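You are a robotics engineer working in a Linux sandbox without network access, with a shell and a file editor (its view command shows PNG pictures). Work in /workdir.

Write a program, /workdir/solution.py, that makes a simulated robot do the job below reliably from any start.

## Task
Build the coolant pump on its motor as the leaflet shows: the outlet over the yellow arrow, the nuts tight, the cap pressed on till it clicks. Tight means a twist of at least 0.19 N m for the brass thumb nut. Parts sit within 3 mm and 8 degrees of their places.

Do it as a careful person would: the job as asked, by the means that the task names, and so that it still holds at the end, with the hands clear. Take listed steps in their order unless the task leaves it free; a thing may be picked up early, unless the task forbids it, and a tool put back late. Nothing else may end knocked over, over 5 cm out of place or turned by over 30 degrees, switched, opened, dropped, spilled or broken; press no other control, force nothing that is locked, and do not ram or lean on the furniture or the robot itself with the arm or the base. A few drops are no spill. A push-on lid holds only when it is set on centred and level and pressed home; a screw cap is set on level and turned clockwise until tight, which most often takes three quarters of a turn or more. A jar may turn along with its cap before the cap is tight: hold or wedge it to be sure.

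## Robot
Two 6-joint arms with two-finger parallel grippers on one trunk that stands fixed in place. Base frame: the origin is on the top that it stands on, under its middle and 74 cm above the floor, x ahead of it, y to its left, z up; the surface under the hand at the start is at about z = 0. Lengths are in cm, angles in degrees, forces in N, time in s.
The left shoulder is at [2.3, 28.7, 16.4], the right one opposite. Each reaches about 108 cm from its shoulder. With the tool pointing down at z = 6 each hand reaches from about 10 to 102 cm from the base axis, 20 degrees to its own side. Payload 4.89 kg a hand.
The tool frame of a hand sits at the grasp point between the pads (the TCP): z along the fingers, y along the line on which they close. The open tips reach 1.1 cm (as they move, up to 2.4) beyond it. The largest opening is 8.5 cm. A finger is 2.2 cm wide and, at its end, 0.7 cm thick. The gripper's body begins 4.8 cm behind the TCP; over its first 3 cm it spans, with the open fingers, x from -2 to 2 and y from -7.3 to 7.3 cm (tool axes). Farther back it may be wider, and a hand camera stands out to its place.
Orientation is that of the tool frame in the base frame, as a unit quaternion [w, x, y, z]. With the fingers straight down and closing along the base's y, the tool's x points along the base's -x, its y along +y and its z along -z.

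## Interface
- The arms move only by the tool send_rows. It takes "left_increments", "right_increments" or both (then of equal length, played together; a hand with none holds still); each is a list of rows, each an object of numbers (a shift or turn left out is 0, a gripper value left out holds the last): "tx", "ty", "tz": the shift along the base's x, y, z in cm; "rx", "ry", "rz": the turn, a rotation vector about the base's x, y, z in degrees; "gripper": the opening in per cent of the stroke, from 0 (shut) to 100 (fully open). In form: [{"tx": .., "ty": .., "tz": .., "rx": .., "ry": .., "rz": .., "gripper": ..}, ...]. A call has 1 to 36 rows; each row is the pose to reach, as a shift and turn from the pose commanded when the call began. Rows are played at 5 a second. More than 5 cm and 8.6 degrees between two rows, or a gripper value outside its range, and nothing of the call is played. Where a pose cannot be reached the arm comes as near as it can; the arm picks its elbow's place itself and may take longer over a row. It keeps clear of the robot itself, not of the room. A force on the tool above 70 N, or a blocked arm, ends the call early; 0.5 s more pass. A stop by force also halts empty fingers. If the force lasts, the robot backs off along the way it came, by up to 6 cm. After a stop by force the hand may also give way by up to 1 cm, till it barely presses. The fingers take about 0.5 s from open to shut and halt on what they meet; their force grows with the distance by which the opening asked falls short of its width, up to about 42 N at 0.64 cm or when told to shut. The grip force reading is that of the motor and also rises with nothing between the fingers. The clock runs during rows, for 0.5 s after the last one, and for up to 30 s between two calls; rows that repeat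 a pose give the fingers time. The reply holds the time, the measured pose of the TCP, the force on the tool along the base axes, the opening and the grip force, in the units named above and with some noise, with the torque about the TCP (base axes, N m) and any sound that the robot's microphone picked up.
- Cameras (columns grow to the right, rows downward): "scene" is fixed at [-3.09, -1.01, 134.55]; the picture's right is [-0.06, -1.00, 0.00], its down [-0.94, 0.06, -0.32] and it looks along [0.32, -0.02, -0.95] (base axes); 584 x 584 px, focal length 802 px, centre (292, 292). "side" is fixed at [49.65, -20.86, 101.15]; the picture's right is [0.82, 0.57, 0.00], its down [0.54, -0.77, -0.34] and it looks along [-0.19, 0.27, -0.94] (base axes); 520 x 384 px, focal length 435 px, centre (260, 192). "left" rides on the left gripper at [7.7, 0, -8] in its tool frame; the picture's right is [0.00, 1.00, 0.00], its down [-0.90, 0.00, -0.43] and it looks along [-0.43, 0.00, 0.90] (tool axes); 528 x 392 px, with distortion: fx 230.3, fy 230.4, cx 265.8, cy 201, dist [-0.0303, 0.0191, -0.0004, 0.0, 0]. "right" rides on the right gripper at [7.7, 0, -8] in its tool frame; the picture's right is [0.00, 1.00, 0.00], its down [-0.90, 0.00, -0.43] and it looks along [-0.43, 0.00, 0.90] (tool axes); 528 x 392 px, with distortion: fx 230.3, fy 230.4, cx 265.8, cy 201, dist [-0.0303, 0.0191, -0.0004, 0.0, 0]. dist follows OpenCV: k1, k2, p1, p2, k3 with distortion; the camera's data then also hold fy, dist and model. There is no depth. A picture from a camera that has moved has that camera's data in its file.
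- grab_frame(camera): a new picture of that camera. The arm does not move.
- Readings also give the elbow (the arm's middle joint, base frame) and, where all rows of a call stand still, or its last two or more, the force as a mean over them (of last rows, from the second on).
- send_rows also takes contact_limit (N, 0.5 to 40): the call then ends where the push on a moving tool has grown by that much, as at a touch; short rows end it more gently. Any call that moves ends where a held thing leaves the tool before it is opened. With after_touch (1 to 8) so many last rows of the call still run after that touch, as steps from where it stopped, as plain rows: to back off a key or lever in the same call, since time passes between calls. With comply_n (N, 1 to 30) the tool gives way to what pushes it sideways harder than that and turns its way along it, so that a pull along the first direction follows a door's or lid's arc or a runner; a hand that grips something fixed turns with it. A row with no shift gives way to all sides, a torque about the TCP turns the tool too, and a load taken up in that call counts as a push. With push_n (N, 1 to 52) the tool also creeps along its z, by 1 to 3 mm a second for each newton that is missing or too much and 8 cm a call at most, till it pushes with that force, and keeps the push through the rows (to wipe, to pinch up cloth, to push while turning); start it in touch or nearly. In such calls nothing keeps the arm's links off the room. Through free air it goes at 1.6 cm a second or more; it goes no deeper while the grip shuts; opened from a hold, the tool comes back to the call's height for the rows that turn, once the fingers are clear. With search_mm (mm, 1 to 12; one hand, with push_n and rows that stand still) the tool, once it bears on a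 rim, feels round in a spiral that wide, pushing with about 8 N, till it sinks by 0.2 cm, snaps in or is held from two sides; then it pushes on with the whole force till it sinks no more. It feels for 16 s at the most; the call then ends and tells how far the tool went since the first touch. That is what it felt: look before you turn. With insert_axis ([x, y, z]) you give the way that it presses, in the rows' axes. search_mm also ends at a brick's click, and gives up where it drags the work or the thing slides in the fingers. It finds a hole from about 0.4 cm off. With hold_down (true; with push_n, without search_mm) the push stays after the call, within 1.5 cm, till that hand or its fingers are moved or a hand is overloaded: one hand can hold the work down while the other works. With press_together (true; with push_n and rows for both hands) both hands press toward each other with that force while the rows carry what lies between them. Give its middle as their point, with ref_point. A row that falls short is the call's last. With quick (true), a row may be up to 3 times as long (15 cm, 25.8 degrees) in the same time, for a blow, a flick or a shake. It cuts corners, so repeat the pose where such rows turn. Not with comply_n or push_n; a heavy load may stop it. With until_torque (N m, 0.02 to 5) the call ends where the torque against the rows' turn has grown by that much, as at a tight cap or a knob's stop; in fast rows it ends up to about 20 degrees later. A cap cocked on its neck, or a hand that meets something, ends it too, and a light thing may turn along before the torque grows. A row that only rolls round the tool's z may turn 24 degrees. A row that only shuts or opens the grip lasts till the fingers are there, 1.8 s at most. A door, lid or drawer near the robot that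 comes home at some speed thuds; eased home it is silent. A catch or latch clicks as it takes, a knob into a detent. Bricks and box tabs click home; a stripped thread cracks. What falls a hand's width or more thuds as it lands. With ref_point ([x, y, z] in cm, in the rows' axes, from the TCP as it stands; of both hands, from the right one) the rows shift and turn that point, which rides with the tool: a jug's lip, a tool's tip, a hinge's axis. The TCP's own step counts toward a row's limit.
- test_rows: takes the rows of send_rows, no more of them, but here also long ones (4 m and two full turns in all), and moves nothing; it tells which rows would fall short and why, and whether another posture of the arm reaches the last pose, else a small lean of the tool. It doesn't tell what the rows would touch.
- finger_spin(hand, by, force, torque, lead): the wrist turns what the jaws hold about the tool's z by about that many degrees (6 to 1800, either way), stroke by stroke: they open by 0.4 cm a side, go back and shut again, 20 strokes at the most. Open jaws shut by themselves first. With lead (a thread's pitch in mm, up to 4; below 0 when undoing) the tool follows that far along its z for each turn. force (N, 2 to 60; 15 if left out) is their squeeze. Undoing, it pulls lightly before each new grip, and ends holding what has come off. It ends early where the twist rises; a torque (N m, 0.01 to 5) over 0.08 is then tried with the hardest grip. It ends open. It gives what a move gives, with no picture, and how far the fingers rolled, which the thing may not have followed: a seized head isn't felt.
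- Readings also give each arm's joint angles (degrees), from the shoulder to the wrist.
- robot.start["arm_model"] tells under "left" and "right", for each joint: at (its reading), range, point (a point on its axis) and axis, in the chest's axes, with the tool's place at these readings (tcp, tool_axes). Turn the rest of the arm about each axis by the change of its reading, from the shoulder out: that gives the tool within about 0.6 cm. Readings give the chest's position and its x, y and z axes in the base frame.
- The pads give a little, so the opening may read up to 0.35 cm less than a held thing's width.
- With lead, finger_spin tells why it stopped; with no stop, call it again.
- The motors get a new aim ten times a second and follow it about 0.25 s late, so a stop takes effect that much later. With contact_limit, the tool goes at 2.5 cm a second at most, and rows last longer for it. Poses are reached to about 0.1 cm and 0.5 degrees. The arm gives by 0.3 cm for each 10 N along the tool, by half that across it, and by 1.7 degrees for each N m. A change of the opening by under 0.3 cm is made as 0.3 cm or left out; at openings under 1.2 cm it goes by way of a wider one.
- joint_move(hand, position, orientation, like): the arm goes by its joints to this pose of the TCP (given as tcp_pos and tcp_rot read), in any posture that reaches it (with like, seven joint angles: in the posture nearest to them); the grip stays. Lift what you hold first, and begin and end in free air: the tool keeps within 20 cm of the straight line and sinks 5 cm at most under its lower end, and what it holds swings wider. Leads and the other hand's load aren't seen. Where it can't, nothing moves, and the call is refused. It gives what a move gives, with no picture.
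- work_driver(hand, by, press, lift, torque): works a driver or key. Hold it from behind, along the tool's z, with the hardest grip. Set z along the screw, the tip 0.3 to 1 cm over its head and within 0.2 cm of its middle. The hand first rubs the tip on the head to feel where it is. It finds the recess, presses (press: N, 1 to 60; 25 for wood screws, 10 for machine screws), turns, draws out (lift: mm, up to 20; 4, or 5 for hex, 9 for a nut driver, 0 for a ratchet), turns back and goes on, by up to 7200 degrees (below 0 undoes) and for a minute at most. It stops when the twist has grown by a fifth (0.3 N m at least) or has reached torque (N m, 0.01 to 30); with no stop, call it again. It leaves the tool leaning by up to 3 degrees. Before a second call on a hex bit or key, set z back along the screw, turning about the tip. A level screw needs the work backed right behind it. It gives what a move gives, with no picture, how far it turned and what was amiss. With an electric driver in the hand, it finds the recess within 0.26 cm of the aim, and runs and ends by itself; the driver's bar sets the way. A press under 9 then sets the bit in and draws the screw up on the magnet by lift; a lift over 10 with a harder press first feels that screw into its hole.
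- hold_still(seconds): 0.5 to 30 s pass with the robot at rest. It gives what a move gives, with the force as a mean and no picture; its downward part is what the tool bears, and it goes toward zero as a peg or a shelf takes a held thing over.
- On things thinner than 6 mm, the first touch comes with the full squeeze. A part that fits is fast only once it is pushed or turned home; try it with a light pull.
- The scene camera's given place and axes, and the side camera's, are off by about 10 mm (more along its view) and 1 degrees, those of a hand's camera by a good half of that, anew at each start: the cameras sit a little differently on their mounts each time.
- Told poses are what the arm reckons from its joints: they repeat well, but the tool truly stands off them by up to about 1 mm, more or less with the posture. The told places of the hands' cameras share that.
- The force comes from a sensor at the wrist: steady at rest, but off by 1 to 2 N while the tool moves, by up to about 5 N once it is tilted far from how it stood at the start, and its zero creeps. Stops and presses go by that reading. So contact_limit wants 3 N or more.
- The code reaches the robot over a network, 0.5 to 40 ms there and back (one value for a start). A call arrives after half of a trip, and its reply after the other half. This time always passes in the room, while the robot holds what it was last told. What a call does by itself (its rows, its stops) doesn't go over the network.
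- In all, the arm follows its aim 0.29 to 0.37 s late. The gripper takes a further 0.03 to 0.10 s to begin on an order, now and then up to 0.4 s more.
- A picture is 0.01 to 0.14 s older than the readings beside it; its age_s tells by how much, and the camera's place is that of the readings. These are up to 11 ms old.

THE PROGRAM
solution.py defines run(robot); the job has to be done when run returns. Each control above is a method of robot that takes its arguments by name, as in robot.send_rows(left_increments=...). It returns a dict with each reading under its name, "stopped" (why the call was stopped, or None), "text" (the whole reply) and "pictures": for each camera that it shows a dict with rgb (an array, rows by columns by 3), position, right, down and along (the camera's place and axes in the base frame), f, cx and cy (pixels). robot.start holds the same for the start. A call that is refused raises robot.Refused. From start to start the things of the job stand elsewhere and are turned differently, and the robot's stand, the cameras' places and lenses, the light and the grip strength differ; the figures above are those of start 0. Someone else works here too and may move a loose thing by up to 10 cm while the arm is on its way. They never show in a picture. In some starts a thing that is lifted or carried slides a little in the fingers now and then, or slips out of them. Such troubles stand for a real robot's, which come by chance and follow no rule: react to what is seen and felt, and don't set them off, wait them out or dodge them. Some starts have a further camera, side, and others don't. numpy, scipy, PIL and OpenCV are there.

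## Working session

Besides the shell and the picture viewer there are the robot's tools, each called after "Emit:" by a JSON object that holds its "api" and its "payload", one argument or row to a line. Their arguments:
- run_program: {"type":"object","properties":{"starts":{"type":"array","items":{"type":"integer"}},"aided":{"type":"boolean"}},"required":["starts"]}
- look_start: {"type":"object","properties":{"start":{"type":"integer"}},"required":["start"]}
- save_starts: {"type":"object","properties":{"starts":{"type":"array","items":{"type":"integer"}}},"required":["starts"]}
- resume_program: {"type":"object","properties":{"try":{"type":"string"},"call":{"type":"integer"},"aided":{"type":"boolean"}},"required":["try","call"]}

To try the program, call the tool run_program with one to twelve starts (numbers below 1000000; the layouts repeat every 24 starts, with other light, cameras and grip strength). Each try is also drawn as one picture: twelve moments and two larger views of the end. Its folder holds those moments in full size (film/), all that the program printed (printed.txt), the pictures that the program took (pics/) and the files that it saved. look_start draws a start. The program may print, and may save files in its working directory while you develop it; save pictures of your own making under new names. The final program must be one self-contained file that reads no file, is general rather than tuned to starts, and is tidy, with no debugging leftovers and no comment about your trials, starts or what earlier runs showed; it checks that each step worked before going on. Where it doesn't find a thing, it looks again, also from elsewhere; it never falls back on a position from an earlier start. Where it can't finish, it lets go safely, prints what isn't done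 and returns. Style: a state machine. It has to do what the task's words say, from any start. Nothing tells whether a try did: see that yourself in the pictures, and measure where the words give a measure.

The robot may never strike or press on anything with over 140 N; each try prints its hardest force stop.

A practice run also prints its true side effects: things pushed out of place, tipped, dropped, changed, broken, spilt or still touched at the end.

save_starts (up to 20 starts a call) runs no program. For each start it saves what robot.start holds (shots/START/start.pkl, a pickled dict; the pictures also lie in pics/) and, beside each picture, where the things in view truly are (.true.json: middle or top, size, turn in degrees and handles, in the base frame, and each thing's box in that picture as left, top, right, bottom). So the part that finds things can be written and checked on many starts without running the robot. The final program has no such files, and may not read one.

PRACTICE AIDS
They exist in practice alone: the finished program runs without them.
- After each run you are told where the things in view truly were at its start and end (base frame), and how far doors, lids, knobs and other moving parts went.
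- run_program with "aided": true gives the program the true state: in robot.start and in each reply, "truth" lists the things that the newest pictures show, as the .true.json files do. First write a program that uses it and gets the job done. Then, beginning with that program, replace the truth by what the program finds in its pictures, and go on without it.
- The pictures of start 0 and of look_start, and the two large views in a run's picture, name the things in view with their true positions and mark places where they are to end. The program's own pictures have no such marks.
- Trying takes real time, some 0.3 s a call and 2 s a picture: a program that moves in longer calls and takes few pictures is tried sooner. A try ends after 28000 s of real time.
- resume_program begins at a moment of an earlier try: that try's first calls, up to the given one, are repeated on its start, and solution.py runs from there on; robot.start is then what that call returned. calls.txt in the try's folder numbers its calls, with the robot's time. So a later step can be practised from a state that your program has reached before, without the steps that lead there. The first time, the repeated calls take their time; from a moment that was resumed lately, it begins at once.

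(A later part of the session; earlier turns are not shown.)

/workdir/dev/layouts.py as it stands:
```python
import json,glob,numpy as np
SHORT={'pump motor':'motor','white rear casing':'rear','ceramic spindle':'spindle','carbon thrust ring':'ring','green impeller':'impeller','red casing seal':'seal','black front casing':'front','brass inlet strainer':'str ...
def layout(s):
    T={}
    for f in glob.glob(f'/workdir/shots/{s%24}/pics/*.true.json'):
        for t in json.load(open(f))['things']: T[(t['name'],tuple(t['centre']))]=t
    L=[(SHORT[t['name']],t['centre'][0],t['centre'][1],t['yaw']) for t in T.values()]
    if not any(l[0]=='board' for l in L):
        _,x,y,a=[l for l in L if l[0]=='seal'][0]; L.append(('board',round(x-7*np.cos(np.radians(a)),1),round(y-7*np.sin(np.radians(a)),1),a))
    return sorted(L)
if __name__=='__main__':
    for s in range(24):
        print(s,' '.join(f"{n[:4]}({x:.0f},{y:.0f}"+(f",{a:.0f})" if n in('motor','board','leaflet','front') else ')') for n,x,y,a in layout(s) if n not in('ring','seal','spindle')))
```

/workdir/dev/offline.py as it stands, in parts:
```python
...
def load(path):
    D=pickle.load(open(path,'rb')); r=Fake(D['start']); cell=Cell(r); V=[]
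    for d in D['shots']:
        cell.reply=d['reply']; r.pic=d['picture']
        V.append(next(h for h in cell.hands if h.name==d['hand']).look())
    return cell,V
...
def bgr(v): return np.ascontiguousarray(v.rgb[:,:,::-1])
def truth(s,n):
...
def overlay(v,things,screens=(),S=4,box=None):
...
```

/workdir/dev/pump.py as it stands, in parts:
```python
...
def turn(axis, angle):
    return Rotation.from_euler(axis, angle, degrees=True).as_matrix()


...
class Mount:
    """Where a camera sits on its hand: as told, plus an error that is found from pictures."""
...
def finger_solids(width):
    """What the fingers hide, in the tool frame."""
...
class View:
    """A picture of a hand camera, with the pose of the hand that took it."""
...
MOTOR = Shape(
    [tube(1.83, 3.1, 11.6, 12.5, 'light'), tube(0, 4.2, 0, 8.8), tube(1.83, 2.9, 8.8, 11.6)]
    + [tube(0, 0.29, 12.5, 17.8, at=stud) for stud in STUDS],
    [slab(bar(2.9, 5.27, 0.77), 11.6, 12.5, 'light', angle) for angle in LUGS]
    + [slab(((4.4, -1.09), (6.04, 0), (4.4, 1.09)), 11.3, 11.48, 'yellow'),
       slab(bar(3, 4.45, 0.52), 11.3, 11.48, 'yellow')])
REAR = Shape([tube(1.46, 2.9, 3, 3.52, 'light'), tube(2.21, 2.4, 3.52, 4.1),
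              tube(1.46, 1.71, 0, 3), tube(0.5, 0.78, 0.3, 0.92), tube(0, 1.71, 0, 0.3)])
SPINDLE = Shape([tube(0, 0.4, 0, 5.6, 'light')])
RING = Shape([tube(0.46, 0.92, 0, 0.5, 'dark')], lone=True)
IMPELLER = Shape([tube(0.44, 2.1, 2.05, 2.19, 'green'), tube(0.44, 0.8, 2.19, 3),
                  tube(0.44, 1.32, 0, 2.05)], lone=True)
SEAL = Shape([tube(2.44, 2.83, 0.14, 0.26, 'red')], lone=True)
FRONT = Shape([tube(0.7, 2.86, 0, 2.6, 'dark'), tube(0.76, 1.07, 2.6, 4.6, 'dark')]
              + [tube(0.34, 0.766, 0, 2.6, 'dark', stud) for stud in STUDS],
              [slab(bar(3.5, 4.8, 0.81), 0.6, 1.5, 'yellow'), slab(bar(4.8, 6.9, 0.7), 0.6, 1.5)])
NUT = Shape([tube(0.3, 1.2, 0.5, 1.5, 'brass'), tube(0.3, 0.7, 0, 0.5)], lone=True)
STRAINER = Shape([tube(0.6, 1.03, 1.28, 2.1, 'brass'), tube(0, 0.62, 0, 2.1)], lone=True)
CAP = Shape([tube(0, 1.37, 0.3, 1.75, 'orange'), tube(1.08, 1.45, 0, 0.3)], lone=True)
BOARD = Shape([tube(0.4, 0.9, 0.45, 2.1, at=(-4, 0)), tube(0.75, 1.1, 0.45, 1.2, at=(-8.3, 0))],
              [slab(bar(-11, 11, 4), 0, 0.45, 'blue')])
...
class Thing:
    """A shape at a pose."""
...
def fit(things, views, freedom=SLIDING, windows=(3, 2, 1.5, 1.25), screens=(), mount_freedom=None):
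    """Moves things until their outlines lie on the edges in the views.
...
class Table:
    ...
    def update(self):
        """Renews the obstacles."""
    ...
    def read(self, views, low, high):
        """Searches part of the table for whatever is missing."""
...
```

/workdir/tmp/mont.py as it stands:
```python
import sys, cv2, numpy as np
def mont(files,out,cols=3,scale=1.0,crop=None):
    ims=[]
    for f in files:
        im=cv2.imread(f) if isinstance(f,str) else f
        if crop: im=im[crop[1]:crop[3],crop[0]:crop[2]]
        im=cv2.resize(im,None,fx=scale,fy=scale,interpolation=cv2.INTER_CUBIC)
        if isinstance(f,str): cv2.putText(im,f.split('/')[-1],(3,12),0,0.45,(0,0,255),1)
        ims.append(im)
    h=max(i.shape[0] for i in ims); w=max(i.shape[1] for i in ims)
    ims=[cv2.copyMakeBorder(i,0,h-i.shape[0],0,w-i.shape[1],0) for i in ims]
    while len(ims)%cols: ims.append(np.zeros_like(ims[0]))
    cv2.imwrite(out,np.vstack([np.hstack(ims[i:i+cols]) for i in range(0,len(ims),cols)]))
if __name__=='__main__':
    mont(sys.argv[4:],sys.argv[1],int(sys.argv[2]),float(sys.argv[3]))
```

Emit:
{"api": "run_program", "payload": {
  "starts": [0,1,18],
  "aided": true
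}}

```text
start 0: the program ran to its end; ended at 241 s after 209 calls; force stops 0; side effects: none; picture: runs/024_start0/film.png
truly, at the start (base frame, cm): pump motor middle [44.3, -22.5, 8.9], turned -116.0 degrees; white rear casing middle [36.2, -8.8, 2.1], turned -138.0 degrees; ceramic spindle middle [30.8, 26.5, 3.4], turned -68.0 degrees; carbon thrust ring middle [30.6, 21.6, 1.7], turned -68.0 degrees; carbon thrust ring middle [34.5, 23.2, 1.7], turned -68.0 degrees; green impeller middle [27.5, -1.5, 1.5], turned 87.0 degrees; red casing seal middle [34.9, 16.3, 1.6], turned -68.0 degrees; black front casing middle [20.2, -16.2, 2.3], turned -163.0 degrees; brass inlet strainer middle [23.0, 5.8, 1.1], turned -51.0 degrees; brass thumb nut middle [44.5, -6.0, 0.8], turned -74.0 degrees; brass thumb nut middle [31.7, -21.7, 0.8], turned 28.0 degrees; brass thumb nut middle [21.8, -29.4, 0.8], turned -66.0 degrees; orange inlet cap middle [44.9, 0.2, 0.9], turned -149.0 degrees; pump leaflet middle [67.5, 0.9, 13.3], turned -97.0 degrees; pump parts board middle [32.3, 22.8, 1.1], turned -68.0 degrees
truly, at the end (base frame, cm): pump motor middle [44.3, -22.5, 8.9], turned -116.0 degrees; white rear casing middle [43.6, -22.8, 11.6], turned 166.0 degrees; ceramic spindle middle [43.7, -22.9, 12.7], turned -117.0 degrees; carbon thrust ring middle [43.7, -23.0, 14.5], turned -147.0 degrees; carbon thrust ring middle [43.7, -22.8, 11.0], turned -78.0 degrees; green impeller middle [43.7, -22.9, 12.7], turned 41.0 degrees; red casing seal middle [43.4, -22.8, 13.6], turned -113.0 degrees; black front casing middle [20.2, -16.2, 2.3], turned -163.0 degrees; brass inlet strainer middle [23.0, 5.8, 1.1], turned -51.0 degrees; brass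 thumb nut middle [44.5, -6.0, 0.8], turned -74.0 degrees; brass thumb nut middle [31.7, -21.7, 0.8], turned 28.0 degrees; brass thumb nut middle [21.8, -29.4, 0.8], turned -66.0 degrees; orange inlet cap middle [44.9, 0.2, 0.9], turned -149.0 degrees; pump parts board middle [32.3, 22.8, 1.1], turned -68.0 degrees
pump.Lost: the front casing is not where it was

start 1: the program ran to its end; ended at 238 s after 220 calls; force stops 0; side effects: none; picture: runs/024_start1/film.png
truly, at the start (base frame, cm): pump motor middle [23.5, 12.5, 8.9], turned -93.0 degrees; white rear casing middle [22.5, 31.5, 2.1], turned 32.0 degrees; ceramic spindle middle [40.9, 38.3, 3.4], turned -87.0 degrees; carbon thrust ring middle [39.1, 33.7, 1.7], turned -87.0 degrees; carbon thrust ring middle [43.3, 33.9, 1.7], turned -87.0 degrees; green impeller middle [20.4, 45.6, 1.5], turned 177.0 degrees; red casing seal middle [41.4, 27.3, 1.6], turned -87.0 degrees; black front casing middle [23.2, -17.9, 2.3], turned 113.0 degrees; brass inlet strainer middle [51.4, 22.5, 1.1], turned 172.0 degrees; brass thumb nut middle [31.7, 20.2, 0.8], turned 177.0 degrees; brass thumb nut middle [40.8, -20.6, 0.8], turned -53.0 degrees; brass thumb nut middle [24.2, 1.1, 0.8], turned 121.0 degrees; orange inlet cap middle [39.7, 2.0, 0.9], turned 56.0 degrees; pump leaflet middle [69.6, 7.0, 13.3], turned -94.0 degrees; pump parts board middle [41.1, 34.3, 1.1], turned -87.0 degrees
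truly, at the end (base frame, cm): pump motor middle [23.5, 12.5, 8.9], turned -93.0 degrees; white rear casing middle [23.0, 11.8, 11.6], turned 29.0 degrees; ceramic spindle middle [23.0, 11.8, 12.7], turned -90.0 degrees; carbon thrust ring middle [22.9, 11.7, 14.5], turned -113.0 degrees; green impeller middle [22.9, 11.7, 12.7], turned -172.0 degrees; red casing seal middle [23.0, 11.9, 13.3], turned -60.0 degrees; black front casing middle [23.2, -17.9, 2.3], turned 113.0 degrees; brass inlet strainer middle [51.4, 22.5, 1.1], turned 172.0 degrees; brass thumb nut middle [31.7, 20.2, 0.8], turned 177.0 degrees; brass thumb nut middle [40.8, -20.6, 0.8], turned -53.0 degrees; brass thumb nut middle [24.2, 1.1, 0.8], turned 121.0 degrees; orange inlet cap middle [39.7, 2.0, 0.9], turned 56.0 degrees
pump.Lost: the front casing is not where it was

start 18: the program ran to its end; ended at 219 s after 199 calls; force stops 0; side effects: none; picture: runs/024_start18/film.png
truly, at the start (base frame, cm): pump motor middle [26.6, -7.6, 8.9], turned -132.0 degrees; white rear casing middle [19.2, 13.6, 2.1], turned -162.0 degrees; ceramic spindle middle [5.7, 8.5, 3.4], turned -44.0 degrees; carbon thrust ring middle [7.5, 4.0, 1.7], turned -44.0 degrees; carbon thrust ring middle [10.5, 7.0, 1.7], turned -44.0 degrees; green impeller middle [-2.6, -10.1, 1.5], turned -177.0 degrees; red casing seal middle [13.6, 0.9, 1.6], turned -44.0 degrees; black front casing middle [7.6, -20.1, 2.3], turned 139.0 degrees; brass inlet strainer middle [12.0, -12.4, 1.1], turned -165.0 degrees; brass thumb nut middle [32.2, -19.2, 0.8], turned 21.0 degrees; brass thumb nut middle [53.1, -37.3, 0.8], turned 22.0 degrees; brass thumb nut middle [48.4, -30.5, 0.8], turned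 -56.0 degrees; orange inlet cap middle [36.5, -35.0, 0.9], turned -125.0 degrees; pump leaflet middle [49.4, 0.7, 13.3], turned -47.0 degrees
truly, at the end (base frame, cm): pump motor middle [26.6, -7.6, 8.9], turned -132.0 degrees; white rear casing middle [25.8, -7.7, 11.6], turned -144.0 degrees; ceramic spindle middle [25.8, -7.7, 12.7], turned -64.0 degrees; carbon thrust ring middle [7.5, 4.0, 1.7], turned -44.0 degrees; carbon thrust ring middle [25.8, -7.7, 11.0], turned -31.0 degrees; green impeller middle [25.8, -7.6, 12.7], turned 80.0 degrees; red casing seal middle [13.6, 0.9, 1.6], turned -44.0 degrees; black front casing middle [7.6, -20.1, 2.3], turned 139.0 degrees; brass inlet strainer middle [12.0, -12.4, 1.1], turned -165.0 degrees; brass thumb nut middle [32.2, -19.2, 0.8], turned 21.0 degrees; brass thumb nut middle [53.1, -37.3, 0.8], turned 22.0 degrees; brass thumb nut middle [48.4, -30.5, 0.8], turned -56.0 degrees; orange inlet cap middle [36.5, -35.0, 0.9], turned -125.0 degrees; pump parts board middle [8.6, 5.7, 1.1], turned -44.0 degrees; pump leaflet middle [49.4, 0.7, 13.3], turned -47.0 degrees
pump.Lost: the upper thrust ring is not where it was
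```

```bash
cd /workdir; ls runs/024_start0; grep -v '   > ' runs/024_start0/log.txt | grep -v 'look ' | cut -c1-175 | head -150
```

```text
calls.txt
ck
film
film.png
log.txt
pics
printed.txt
solution.py
views
   0    0.0 STATE survey  left real 0
  44   37.0   search PUMP 0.59@43.8,-23.0
  44   37.0   search BOARD 0.75@32.2,23.0
  44   37.0   search FRONT 0.73@20.5,-15.0
  44   37.0   search REAR 0.77@36.2,-9.0
  44   37.0   search IMPELLER 0.85@27.5,-1.5
  44   37.0   search CAP 0.87@45.0,0.0
  44   37.0   search NUT 0.74@44.5,-6.0 0.67@31.8,-22.0 0.65@21.8,-29.8 0.59@23.0,5.8 0.20@7.5,59.8 0.17@17.5,60.0
  44   37.0   fit NUT 10v q 0.81 [44.54 -6.05 0.00] moved [0.04 -0.05 0.00] yaw 0.00 tilt 0.00 true 44.50 -6.00 z[0.0, 1.5] yaw -74 tilt 0
  44   37.0   fit NUT 10v q 0.68 [31.72 -21.85 0.00] moved [-0.03 0.15 0.00] yaw 0.00 tilt 0.00 true 31.70 -21.70 z[0.0, 1.5] yaw 28 tilt 0
  44   37.0   fit NUT 10v q 0.78 [21.70 -29.63 0.00] moved [-0.05 0.12 0.00] yaw 0.00 tilt 0.00 true 21.80 -29.40 z[0.0, 1.5] yaw -66 tilt 0
  44   37.0   fit NUT 10v q 0.29 [22.92 5.64 0.00] moved [-0.08 -0.11 0.00] yaw 0.00 tilt 0.00 true 44.50 -6.00 z[0.0, 1.5] yaw -74 tilt 0
  44   37.0   search STRAINER 0.83@44.2,-6.0 0.79@23.0,5.8 0.77@31.5,-21.5 0.76@21.8,-29.2 0.29@22.0,-27.8 0.19@-6.8,48.5
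  44   37.0   fit STRAINER 10v q 0.34 [43.99 -5.96 0.00] moved [-0.26 0.04 0.00] yaw 0.00 tilt 0.00 true 23.00 5.80 z[0.0, 2.1] yaw -51 tilt 0
  44   37.0   fit STRAINER 10v q 0.64 [22.90 5.77 0.00] moved [-0.10 0.02 0.00] yaw 0.00 tilt 0.00 true 23.00 5.80 z[0.0, 2.1] yaw -51 tilt 0
  44   37.0   fit STRAINER 10v q 0.38 [31.28 -21.44 0.00] moved [-0.22 0.06 0.00] yaw 0.00 tilt 0.00 true 23.00 5.80 z[0.0, 2.1] yaw -51 tilt 0
  44   37.0   fit STRAINER 10v q 0.29 [21.69 -29.45 0.00] moved [-0.06 -0.20 0.00] yaw 0.00 tilt 0.00 true 23.00 5.80 z[0.0, 2.1] yaw -51 tilt 0
  44   37.0   fit PUMP 10v q 0.49 [43.54 -22.89 0.00] moved [-0.21 0.11 0.00] yaw -85.84 tilt 0.00 true 43.52 -22.84 z[0.0, 17.8] yaw -86 tilt 0
  44   37.0   fit BOARD 10v q 0.53 [32.29 22.78 0.00] moved [0.04 -0.22 0.00] yaw -68.21 tilt 0.00 
  44   37.0   fit REAR 10v q 0.48 [36.14 -8.91 0.00] moved [-0.11 0.09 0.00] yaw 0.00 tilt 0.00 true 36.20 -8.80 z[0.0, 4.1] yaw -138 tilt 0
  44   37.0   fit IMPELLER 10v q 0.84 [27.49 -1.51 0.00] moved [-0.01 -0.01 0.00] yaw 0.00 tilt 0.00 true 27.50 -1.50 z[0.0, 3.0] yaw 87 tilt 0
  44   37.0   fit FRONT 10v q 0.66 [20.41 -14.99 0.00] moved [-0.09 0.01 0.00] yaw -132.66 tilt 0.00 true 20.39 -14.98 z[0.0, 4.6] yaw -133 tilt 0
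  44   37.0   fit NUT 10v q 0.82 [44.49 -6.04 0.00] moved [-0.05 0.02 0.00] yaw 0.00 tilt 0.00 true 44.50 -6.00 z[0.0, 1.5] yaw -74 tilt 0
  44   37.0   fit NUT 10v q 0.79 [21.70 -29.55 0.00] moved [0.00 0.08 0.00] yaw 0.00 tilt 0.00 true 21.80 -29.40 z[0.0, 1.5] yaw -66 tilt 0
  44   37.0   fit NUT 10v q 0.71 [31.70 -21.78 0.00] moved [-0.02 0.07 0.00] yaw 0.00 tilt 0.00 true 31.70 -21.70 z[0.0, 1.5] yaw 28 tilt 0
  44   37.0   fit STRAINER 10v q 0.66 [22.90 5.73 0.00] moved [0.01 -0.04 0.00] yaw 0.00 tilt 0.00 true 23.00 5.80 z[0.0, 2.1] yaw -51 tilt 0
  44   37.0   fit CAP 10v q 0.92 [44.94 0.09 0.00] moved [-0.06 0.09 0.00] yaw 0.00 tilt 0.00 true 44.90 0.20 z[0.0, 1.8] yaw -149 tilt 0
  44   37.0   mounts [0.40 0.24 0.29 0.36 0.09 0.55] [0.33 0.68 0.04 -0.09 -0.70 0.39]
  44   37.0 STATE choose  right real 74
  44   37.0 STATE pick rear casing right real 74
  48   61.6   fit PUMP 1v q 0.60 [43.53 -22.78 0.00] moved [-0.01 0.11 0.00] yaw -86.30 tilt 0.00 true 43.52 -22.84 z[0.0, 17.8] yaw -86 tilt 0
  52   64.0   fit PUMP 1v q 0.57 [43.45 -22.83 0.00] moved [-0.09 -0.05 0.00] yaw -86.08 tilt 0.00 true 43.52 -22.84 z[0.0, 17.8] yaw -86 tilt 0
  56   66.4   fit PUMP 1v q 0.53 [43.53 -22.90 0.00] moved [0.08 -0.08 0.00] yaw -86.22 tilt 0.00 true 43.52 -22.84 z[0.0, 17.8] yaw -86 tilt 0
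  60   68.8   fit PUMP 1v q 0.56 [43.57 -22.86 0.00] moved [0.04 0.04 0.00] yaw -86.41 tilt 0.00 true 43.52 -22.84 z[0.0, 17.8] yaw -86 tilt 0
  64   73.1   fit PUMP 1v q 0.51 [43.58 -22.82 0.00] moved [0.01 0.04 0.00] yaw -86.54 tilt 0.00 true 43.52 -22.84 z[0.0, 17.8] yaw -86 tilt 0
  64   73.1   fit PUMP 5v q 0.54 [43.54 -22.84 0.00] moved [-0.04 -0.02 0.00] yaw -86.27 tilt 0.00 true 43.52 -22.84 z[0.0, 17.8] yaw -86 tilt 0
  64   73.1   mounts [0.24 0.71 0.09 -0.05 -0.76 0.35]
  68   79.0   search REAR 0.75@36.0,-8.8
  68   79.0   fit REAR 1v q 0.46 [36.07 -8.79 0.00] moved [0.03 0.02 0.00] yaw 0.00 tilt 0.00 true 36.20 -8.80 z[0.0, 4.1] yaw -138 tilt 0
  71   82.7   fit REAR 1v q 0.39 [36.08 -8.81 0.00] moved [0.02 -0.02 0.00] yaw 0.00 tilt 0.00 true 36.20 -8.80 z[0.0, 4.1] yaw -138 tilt 0
  73   86.0 STATE place rear casing right real 125
  74   86.0   fit REAR 1v q 0.39 [36.06 -8.78 5.05] moved [-0.01 0.04 0.01] yaw 150.10 tilt 0.46 true 36.10 -8.80 z[5.0, 9.1] yaw -137 tilt 0
  77   89.0   fit PUMP 1v q 0.53 [43.53 -22.85 0.00] moved [-0.01 -0.01 0.00] yaw -86.65 tilt 0.00 true 43.52 -22.84 z[0.0, 17.8] yaw -86 tilt 0
  77   89.0   fit REAR 1v q 0.41 [43.49 -22.86 20.02] moved [-0.02 -0.01 0.01] yaw 93.78 tilt 0.28 true 43.50 -22.90 z[20.0, 24.1] yaw 166 tilt 0
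  80   93.4   fit PUMP 1v q 0.51 [43.54 -22.81 0.00] moved [0.01 0.04 0.00] yaw -86.33 tilt 0.00 true 43.52 -22.84 z[0.0, 17.8] yaw -86 tilt 0
  80   93.4   fit REAR 1v q 0.42 [43.42 -22.91 13.29] moved [-0.02 -0.03 0.01] yaw 93.32 tilt 0.69 true 43.50 -22.90 z[13.2, 17.4] yaw 166 tilt 1
  88  103.4 STATE check rear casing right real 151
  89  103.4   fit PUMP 1v q 0.59 [43.52 -22.82 0.00] moved [-0.02 -0.01 0.00] yaw -86.45 tilt 0.00 true 43.52 -22.84 z[0.0, 17.8] yaw -86 tilt 0
  89  103.4   fit REAR 1v q 0.44 [43.53 -22.80 9.65] moved [0.01 0.01 0.10] yaw -86.45 tilt 0.58 true 43.50 -22.80 z[9.5, 13.6] yaw 166 tilt 0
  89  103.4   note check 0.44 [-0.01 0.01 0.10] 0.58
  89  103.4 STATE choose rear casing right real 152
  89  103.4 STATE pick spindle right real 152
  92  107.9   fit BOARD 1v q 0.48 [32.25 22.86 0.00] moved [-0.04 0.08 0.00] yaw -68.27 tilt 0.00 true 32.30 22.80 z[0.0, 2.2] yaw -68 tilt 0
  92  107.9   fit SPINDLE 1v q 0.95 [30.82 26.51 0.60] moved [0.05 -0.06 0.00] yaw -68.27 tilt 0.00 true 30.80 26.50 z[0.6, 6.2] yaw -68 tilt 0
  95  111.3   fit SPINDLE 1v q 0.73 [30.79 26.53 0.60] moved [-0.03 0.02 0.00] yaw -68.27 tilt 0.00 true 30.80 26.50 z[0.6, 6.2] yaw -68 tilt 0
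  97  114.0 STATE place spindle right real 164
  98  114.0   fit SPINDLE 1v q 0.81 [30.74 26.55 5.56] moved [-0.03 0.06 -0.00] yaw 141.76 tilt 0.53 true 30.80 26.50 z[5.6, 11.2] yaw -68 tilt 0
 101  117.8   fit PUMP 1v q 0.52 [43.52 -22.81 0.00] moved [-0.00 0.01 0.00] yaw -86.58 tilt 0.00 true 43.52 -22.84 z[0.0, 17.8] yaw -86 tilt 0
 101  117.8   fit SPINDLE 1v q 0.43 [43.52 -22.84 20.00] moved [0.02 0.01 -0.00] yaw 93.60 tilt 0.06 true 43.50 -22.90 z[20.0, 25.6] yaw -116 tilt 1
 104  121.6   fit PUMP 1v q 0.49 [43.52 -22.78 0.00] moved [-0.01 0.03 0.00] yaw -86.55 tilt 0.00 true 43.52 -22.84 z[0.0, 17.8] yaw -86 tilt 0
 104  121.6   fit SPINDLE 1v q 0.80 [43.49 -22.74 14.53] moved [-0.02 0.03 -0.00] yaw 93.62 tilt 0.36 true 43.50 -22.80 z[14.5, 20.1] yaw -116 tilt 1
 110  130.4 STATE check spindle right real 187
 111  130.4   fit PUMP 1v q 0.51 [43.52 -22.82 0.00] moved [0.00 -0.04 0.00] yaw -86.38 tilt 0.00 true 43.52 -22.84 z[0.0, 17.8] yaw -86 tilt 0
 111  130.4   fit SPINDLE 1v q 0.93 [43.52 -22.82 9.87] moved [0.00 -0.00 -0.03] yaw -86.38 tilt 1.20 true 43.50 -22.90 z[9.9, 15.5] yaw -116 tilt 0
 111  130.4   note check 0.93 [0.00 0.00 -0.03] 1.20
 111  130.4 STATE choose spindle right real 188
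 111  130.4 STATE pick lower thrust ring right real 188
 114  134.5   fit BOARD 1v q 0.36 [32.28 22.93 0.00] moved [0.02 0.07 0.00] yaw -68.32 tilt 0.00 true 32.30 22.80 z[0.0, 2.2] yaw -68 tilt 0
 114  134.5   fit RING 1v q 0.65 [34.54 23.19 1.40] moved [0.13 -0.05 0.00] yaw -68.32 tilt 0.00 true 34.50 23.20 z[1.4, 1.9] yaw -68 tilt 0
 117  138.9   fit RING 1v q 0.66 [34.57 23.20 1.40] moved [0.03 0.02 0.00] yaw -68.32 tilt 0.00 true 34.50 23.20 z[1.4, 1.9] yaw -68 tilt 0
 119  141.4 STATE place lower thrust ring right real 200
 120  141.4   fit RING 1v q 0.31 [34.60 23.17 6.37] moved [0.04 -0.01 -0.00] yaw 51.80 tilt 0.23 true 34.50 23.20 z[6.4, 6.9] yaw -68 tilt 0
 123  145.5   fit PUMP 1v q 0.50 [43.55 -22.85 0.00] moved [0.03 -0.02 0.00] yaw -86.55 tilt 0.00 true 43.52 -22.84 z[0.0, 17.8] yaw -86 tilt 0
 123  145.5   fit RING 1v q 0.41 [43.44 -22.81 20.02] moved [-0.02 -0.00 -0.00] yaw 33.75 tilt 0.03 true 43.40 -22.80 z[20.1, 20.6] yaw -86 tilt 0
 126  148.7   fit PUMP 1v q 0.48 [43.56 -22.81 0.00] moved [0.01 0.03 0.00] yaw -86.37 tilt 0.00 true 43.52 -22.84 z[0.0, 17.8] yaw -86 tilt 0
 126  148.7   fit RING 1v q 0.44 [43.63 -22.75 16.31] moved [0.08 0.07 -0.00] yaw 33.75 tilt 0.32 true 43.50 -22.80 z[16.3, 16.8] yaw -86 tilt 0
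 134  157.4 STATE check lower thrust ring right real 225
 135  157.4   fit PUMP 1v q 0.52 [43.55 -22.83 0.00] moved [-0.01 -0.02 0.00] yaw -86.41 tilt 0.00 true 43.52 -22.84 z[0.0, 17.8] yaw -86 tilt 0
 135  157.4   fit RING 1v q 0.41 [43.56 -22.83 10.71] moved [0.01 0.00 0.06] yaw -86.41 tilt 1.22 true 43.60 -22.80 z[10.7, 11.2] yaw -78 tilt 0
 135  157.4   note check 0.41 [-0.00 0.01 0.06] 1.22
 135  157.4 STATE choose lower thrust ring right real 225
 135  157.4 STATE pick impeller right real 225
 138  160.7   search IMPELLER 0.82@27.5,-1.3
 138  160.7   fit IMPELLER 1v q 0.70 [27.51 -1.43 0.00] moved [0.02 -0.12 0.00] yaw 0.00 tilt 0.00 true 27.50 -1.50 z[0.0, 3.0] yaw 87 tilt 0
 141  164.8   fit IMPELLER 1v q 0.63 [27.53 -1.41 0.00] moved [0.02 0.01 0.00] yaw 0.00 tilt 0.00 true 27.50 -1.50 z[0.0, 3.0] yaw 87 tilt 0
 143  168.0 STATE place impeller right real 240
 144  168.0   fit IMPELLER 1v q 0.50 [27.46 -1.46 4.83] moved [0.00 0.01 0.00] yaw 75.10 tilt 0.94 true 27.40 -1.50 z[4.8, 8.0] yaw 87 tilt 2
 147  171.0   fit PUMP 1v q 0.54 [43.56 -22.85 0.00] moved [0.01 -0.02 0.00] yaw -86.57 tilt 0.00 true 43.52 -22.84 z[0.0, 17.8] yaw -86 tilt 0
 147  171.0   fit IMPELLER 1v q 0.57 [43.54 -22.88 20.02] moved [-0.02 0.01 -0.00] yaw 33.65 tilt 0.63 true 43.50 -22.90 z[20.0, 23.0] yaw 45 tilt 0
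 150  174.2   fit PUMP 1v q 0.50 [43.55 -22.83 0.00] moved [-0.01 0.02 0.00] yaw -86.68 tilt 0.00 true 43.52 -22.84 z[0.0, 17.8] yaw -86 tilt 0
 150  174.2   fit IMPELLER 1v q 0.54 [43.54 -22.86 16.34] moved [0.01 -0.01 -0.00] yaw 33.66 tilt 0.81 true 43.50 -22.90 z[16.3, 19.3] yaw 45 tilt 1
 158  184.5 STATE check impeller right real 272
 159  184.5   fit PUMP 1v q 0.47 [43.59 -22.85 0.00] moved [0.04 -0.02 0.00] yaw -86.79 tilt 0.00 true 43.52 -22.84 z[0.0, 17.8] yaw -86 tilt 0
 159  184.5   fit IMPELLER 1v q 0.54 [43.57 -22.86 11.90] moved [-0.02 -0.01 0.70] yaw -86.71 tilt 4.84 true 43.60 -22.90 z[11.2, 14.2] yaw 41 tilt 0
 159  184.5   note check 0.54 [0.01 -0.02 0.70] 4.84
 159  184.5 STATE choose impeller right real 273
 159  184.5 STATE pick upper thrust ring right real 273
 163  189.9   fit BOARD 1v q 0.43 [32.33 22.82 0.00] moved [0.05 -0.11 0.00] yaw -67.97 tilt 0.00 true 32.30 22.80 z[0.0, 2.2] yaw -68 tilt 0
 163  189.9   fit RING 1v q 0.74 [30.64 21.62 1.40] moved [0.07 0.06 0.00] yaw -67.97 tilt 0.00 true 30.60 21.60 z[1.4, 1.9] yaw -68 tilt 0
 166  194.3   fit RING 1v q 0.54 [30.64 21.60 1.40] moved [0.00 -0.02 0.00] yaw -67.97 tilt 0.00 true 30.60 21.60 z[1.4, 1.9] yaw -68 tilt 0
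 168  196.8 STATE place upper thrust ring right real 288
 169  196.8   fit RING 1v q 0.49 [30.60 21.72 6.41] moved [-0.03 0.11 0.00] yaw 111.70 tilt 0.28 true 30.60 21.60 z[6.4, 6.9] yaw -68 tilt 0
 173  202.3   fit PUMP 1v q 0.45 [43.53 -22.84 0.00] moved [-0.06 0.01 0.00] yaw -86.47 tilt 0.00 true 43.52 -22.84 z[0.0, 17.8] yaw -86 tilt 0
 173  202.3   fit RING 1v q 0.52 [43.53 -22.83 19.96] moved [0.01 0.02 0.00] yaw 33.35 tilt 0.03 true 43.40 -22.90 z[20.0, 20.5] yaw -146 tilt 0
 176  205.6   fit PUMP 1v q 0.50 [43.55 -22.81 0.00] moved [0.03 0.03 0.00] yaw -86.32 tilt 0.00 true 43.52 -22.84 z[0.0, 17.8] yaw -86 tilt 0
 176  205.6   fit RING 1v q 0.46 [43.53 -22.79 16.29] moved [0.00 -0.01 0.00] yaw 33.37 tilt 0.20 true 43.40 -22.90 z[16.3, 16.8] yaw -146 tilt 0
 182  212.6 STATE check upper thrust ring right real 316
 183  212.6   fit PUMP 1v q 0.46 [43.56 -22.83 0.00] moved [0.01 -0.03 0.00] yaw -86.52 tilt 0.00 true 43.52 -22.84 z[0.0, 17.8] yaw -86 tilt 0
 183  212.6   fit RING 1v q 0.36 [43.57 -22.85 14.08] moved [0.01 -0.02 -0.12] yaw -86.53 tilt 1.29 true 43.50 -22.90 z[14.2, 14.7] yaw -146 tilt 0
 183  212.6   note check 0.36 [0.02 0.01 -0.12] 1.29
 183  212.6 STATE choose upper thrust ring right real 316
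 183  212.6 STATE pick seal right real 316
 187  217.8   fit BOARD 1v q 0.58 [32.35 22.80 0.00] moved [0.02 -0.01 0.00] yaw -68.11 tilt 0.00 true 32.30 22.80 z[0.0, 2.2] yaw -68 tilt 0
 187  217.8   fit SEAL 1v q 0.82 [34.90 16.37 1.40] moved [-0.06 0.06 0.00] yaw -68.11 tilt 0.00 true 34.90 16.30 z[1.4, 1.8] yaw -68 tilt 0
 190  222.2   fit SEAL 1v q 0.62 [34.92 16.36 1.40] moved [0.02 -0.01 0.00] yaw -68.11 tilt 0.00 true 34.90 16.30 z[1.4, 1.8] yaw -68 tilt 0
 192  224.8 STATE place seal right real 333
 193  224.8   fit SEAL 1v q 0.79 [34.70 16.44 6.41] moved [-0.05 0.15 0.01] yaw 112.09 tilt 1.12 true 34.70 16.40 z[6.4, 6.9] yaw -66 tilt 1
 196  228.3   fit PUMP 1v q 0.45 [43.53 -22.85 0.00] moved [-0.02 -0.02 0.00] yaw -86.17 tilt 0.00 true 43.52 -22.84 z[0.0, 17.8] yaw -86 tilt 0
 196  228.3   fit SEAL 1v q 0.77 [43.49 -22.84 20.01] moved [-0.00 -0.00 0.01] yaw 63.46 tilt 0.15 true 43.40 -22.90 z[20.0, 20.5] yaw -115 tilt 1
 199  231.9   fit PUMP 1v q 0.43 [43.55 -22.81 0.00] moved [0.01 0.04 0.00] yaw -85.47 tilt 0.00 true 43.52 -22.84 z[0.0, 17.8] yaw -86 tilt 0
 199  231.9   fit SEAL 1v q 0.80 [43.49 -22.80 15.05] moved [-0.01 -0.00 0.01] yaw 63.96 tilt 0.23 true 43.50 -22.90 z[15.0, 15.5] yaw -114 tilt 1
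 205  238.2 STATE check seal right real 371
 206  238.2   fit PUMP 1v q 0.43 [43.60 -22.80 0.00] moved [0.05 0.01 0.00] yaw -86.54 tilt 0.00 true 43.52 -22.84 z[0.0, 17.8] yaw -86 tilt 0
 206  238.2   fit SEAL 1v q 0.74 [43.45 -22.82 13.34] moved [-0.14 -0.01 0.24] yaw -86.64 tilt 3.95 true 43.40 -22.80 z[13.0, 14.1] yaw -113 tilt 6
 206  238.2   note check 0.74 [0.00 -0.14 0.24] 3.95
 206  238.2 STATE choose seal right real 371
 206  238.2 STATE pick front casing right real 371
 209  241.2   search FRONT 0.27@20.3,-15.0
 209  241.2 SETBACK Lost the front casing is not where it was
 209  241.2 Traceback (most recent call last):
  File "/workdir/dev/devrun.py", line 86, in run
    else: P.Job(spy).run()
          ~~~~~~~~~~~~~~^^
  File "/workdir/dev/pump.py", line 1143, in run
    state = state()
  File "/workdir/dev/devrun.py", line 69, in g
    try: return m(self)
                ~^^^^^^
  File "/workdir/dev/pump.py", line 1258, in pick
    raise Lost(f'the {part.name} is not where it was')
pump.Lost: the front casing is not where it was

 209  241.2 END real 376
```

```bash
cd /workdir; cat >> dev/offline.py <<'EOF'
def view(run,n):
    d=pickle.load(open(glob.glob(f'/workdir/runs/{run}*/views/{n:04d}.pkl')[0],'rb')); v=View.__new__(View); m=Mount.__new__(Mount); vars(m).update(d['mount']); vars(v).update(d); v.mount=m
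    v.smooth=cv2.GaussianBlur(v.rgb.astype(np.float32),(0,0),0.55); v.logs=np.log(v.smooth+4); v.fingers=finger_solids(v.width); return v
def vnums(run): return sorted(int(f[-8:-4]) for f in glob.glob(f'/workdir/runs/{run}*/views/*.pkl'))
TN=dict(MOTOR='pump motor',REAR='white rear casing',SPINDLE='ceramic spindle',RING='carbon thrust ring',IMPELLER='green impeller',SEAL='red casing seal',FRONT='black front casing',STRAINER='brass inlet strainer',NUT='brass thumb nut',CAP='orange inlet cap',BOARD='pump parts board')
def true_things(v,key):
    T=v.truth['things'] if isinstance(v.truth,dict) else v.truth; o=[]
    for t in T:
        if t['name']==TN[key]:
            p=np.array(t['centre'],float); y=t['yaw']; p[2]=t['foot_top_z'][0]
            if key=='MOTOR': p-=turn('z',y)@[-.65,.55,0]; y+=30
            if key=='FRONT': p-=turn('z',y)@[.54,1.11,0]; y+=30
            o.append(Thing(globals()[key],p,turn('z',y)))
    return o
def show(ims,cols=3,out='/workdir/tmp/o.png',w=None):
    if w: ims=[cv2.resize(i,None,fx=w/max(i.shape[:2]),fy=w/max(i.shape[:2]),interpolation=cv2.INTER_AREA if max(i.shape[:2])>w else cv2.INTER_CUBIC) for i in ims]
    mont(ims,out,cols)
EOF
grep -v '   > ' runs/024_start18/log.txt | grep -v 'look ' | cut -c1-175 | tail -22 | head -9; grep -E 'note|SETB' runs/024_start1/log.txt runs/024_start18/log.txt; grep search runs/024_start1/log.txt | tail -3
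cat > tmp/a.py <<'EOF'
exec(open('/workdir/dev/offline.py').read())
ims=[]
v=view('024_start0',209); ims.append(overlay(v,true_things(v,'FRONT'),S=3))
v=view('024_start0',206); ims.append(overlay(v,true_things(v,'SEAL'),S=4))
v=view('024_start0',159); ims.append(overlay(v,true_things(v,'IMPELLER'),true_things(v,'REAR'),S=5))
v=view('024_start0',89); ims.append(overlay(v,true_things(v,'MOTOR')+true_things(v,'REAR'),true_things(v,'MOTOR')+true_things(v,'REAR'),S=3))
v=view('024_start18',vnums('024_start18')[-1]); ims.append(bgr(v))
v=view('024_start0',68); ims.append(overlay(v,true_things(v,'REAR'),S=5))
show(ims,3,w=560)
EOF
python3 tmp/a.py
```

```text
 195  214.7   fit PUMP 1v q 0.59 [25.76 -7.75 0.00] moved [-0.04 -0.02 0.00] yaw -102.07 tilt 0.00 true 25.76 -7.72 z[0.0, 17.8] yaw -102 tilt 0
 195  214.7   fit IMPELLER 1v q 0.74 [25.73 -7.73 11.92] moved [-0.03 0.02 0.72] yaw -102.14 tilt 4.58 true 25.80 -7.60 z[11.2, 14.2] yaw 80 tilt 0
 195  214.7   note check 0.74 [-0.01 -0.03 0.72] 4.58
 195  214.7 STATE choose impeller right real 355
 195  214.7 STATE pick upper thrust ring right real 355
 199  219.4   fit BOARD 1v q 0.43 [8.58 5.70 0.00] moved [0.03 -0.02 0.00] yaw -44.28 tilt 0.00 true 8.60 5.70 z[0.0, 2.2] yaw -44 tilt 0
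 199  219.4   fit RING 1v q 0.11 [7.57 3.59 1.40] moved [0.10 -0.26 0.00] yaw -44.28 tilt 0.00 true 7.50 4.00 z[1.4, 1.9] yaw -44 tilt 0
 199  219.4 SETBACK Lost the upper thrust ring is not where it was
 199  219.4 Traceback (most recent call last):
runs/024_start1/log.txt:  86   96.5   note check 0.44 [-0.01 0.01 -0.08] 0.70
runs/024_start1/log.txt: 110  123.1   note check 0.76 [-0.00 0.01 0.02] 0.96
runs/024_start1/log.txt: 134  148.1   note check 0.30 [0.01 -0.00 -0.16] 0.27
runs/024_start1/log.txt: 161  178.3   note check 0.66 [0.01 0.01 0.46] 4.02
runs/024_start1/log.txt: 193  210.5   note check 0.47 [-0.01 0.04 0.20] 2.90
runs/024_start1/log.txt: 217  235.0   note check 0.78 [0.01 -0.01 -0.12] 0.98
runs/024_start1/log.txt: 220  238.3 SETBACK Lost the front casing is not where it was
runs/024_start18/log.txt:  86   93.5   note check 0.53 [0.00 -0.02 0.10] 0.89
runs/024_start18/log.txt: 131  140.3   note check 0.91 [-0.00 0.00 -0.02] 0.47
runs/024_start18/log.txt: 154  163.6   note check 0.33 [0.00 0.00 0.07] 0.31
runs/024_start18/log.txt: 195  214.7   note check 0.74 [-0.01 -0.03 0.72] 4.58
runs/024_start18/log.txt: 199  219.4 SETBACK Lost the upper thrust ring is not where it was
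  67   74.2   search REAR 0.73@22.4,31.5
 137  151.5   search IMPELLER 0.72@20.3,45.6
 220  238.3   search FRONT 0.27@24.4,-18.0
```

View /workdir/tmp/o.png

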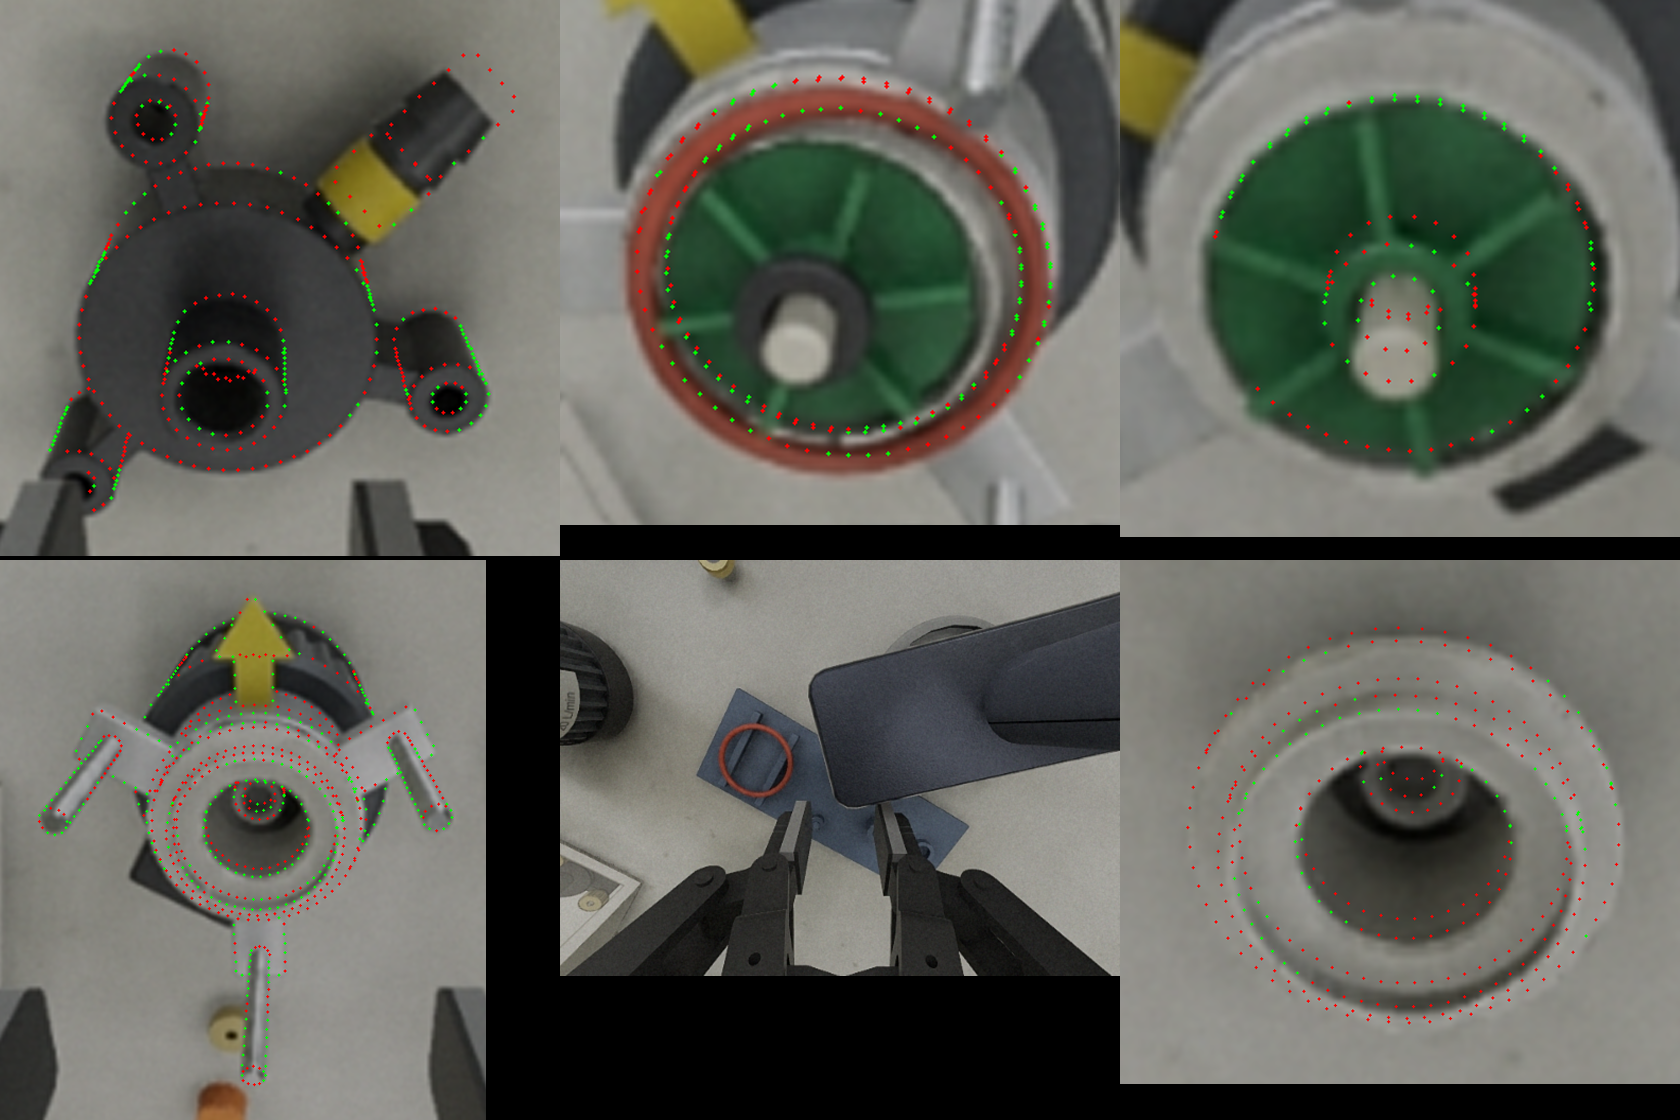

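```bash
cd /workdir; cat > tmp/a.py <<'EOF'
exec(open('/workdir/dev/offline.py').read())
ims=[]
for run,n,key in(('024_start0',138,'IMPELLER'),('024_start0',141,'IMPELLER'),('024_start0',209,'FRONT'),('024_start0',187,'BOARD'),('024_start0',48,'MOTOR'),('024_start0',60,'MOTOR')):
    v=view(run,n); T=true_things(v,key); fit(T,[v]); ims.append(overlay(v,T,S=6))
show(ims,3,w=620)
EOF
python3 tmp/a.py; grep -E '^ 20[0-5] ' runs/024_start0/log.txt | cut -c1-150
```

```text
 200  232.9    > r 1 {'tx': 0.01, 'ty': 0.01, 'rx': 0.05, 'ry': 0.11, 'rz': 0.7}  [41.22 -21.79 17.42] F [-0.10 0.10 0.20] Tz 0.00 w 0.59 
 201  233.8    > r 1 {'tz': -0.4} {'contact_limit': 6} [41.25 -21.80 16.97] F [0.30 -0.60 -0.30] Tz 0.02 w 0.59 
 202  234.6    > r 1 {}  [41.25 -21.80 16.98] F [0.30 -0.30 -0.20] Tz 0.02 w 0.59 
 203  235.7    > r 2 {'tz': -0.45} {'contact_limit': 6.0} [41.21 -21.79 16.53] F [-0.20 0.10 1.50] Tz 0.01 w 0.59 
 204  236.7    > r 1 {'gripper': 15.88}  [41.22 -21.79 16.56] F [0.00 -0.20 1.30] Tz -0.01 w 1.39 
 205  238.2    > r 4 {'tz': 6.48}  [41.22 -21.81 22.98] F [-0.20 -0.40 -0.40] Tz -0.03 w 1.39 
 205  238.2 STATE check seal right real 371
```

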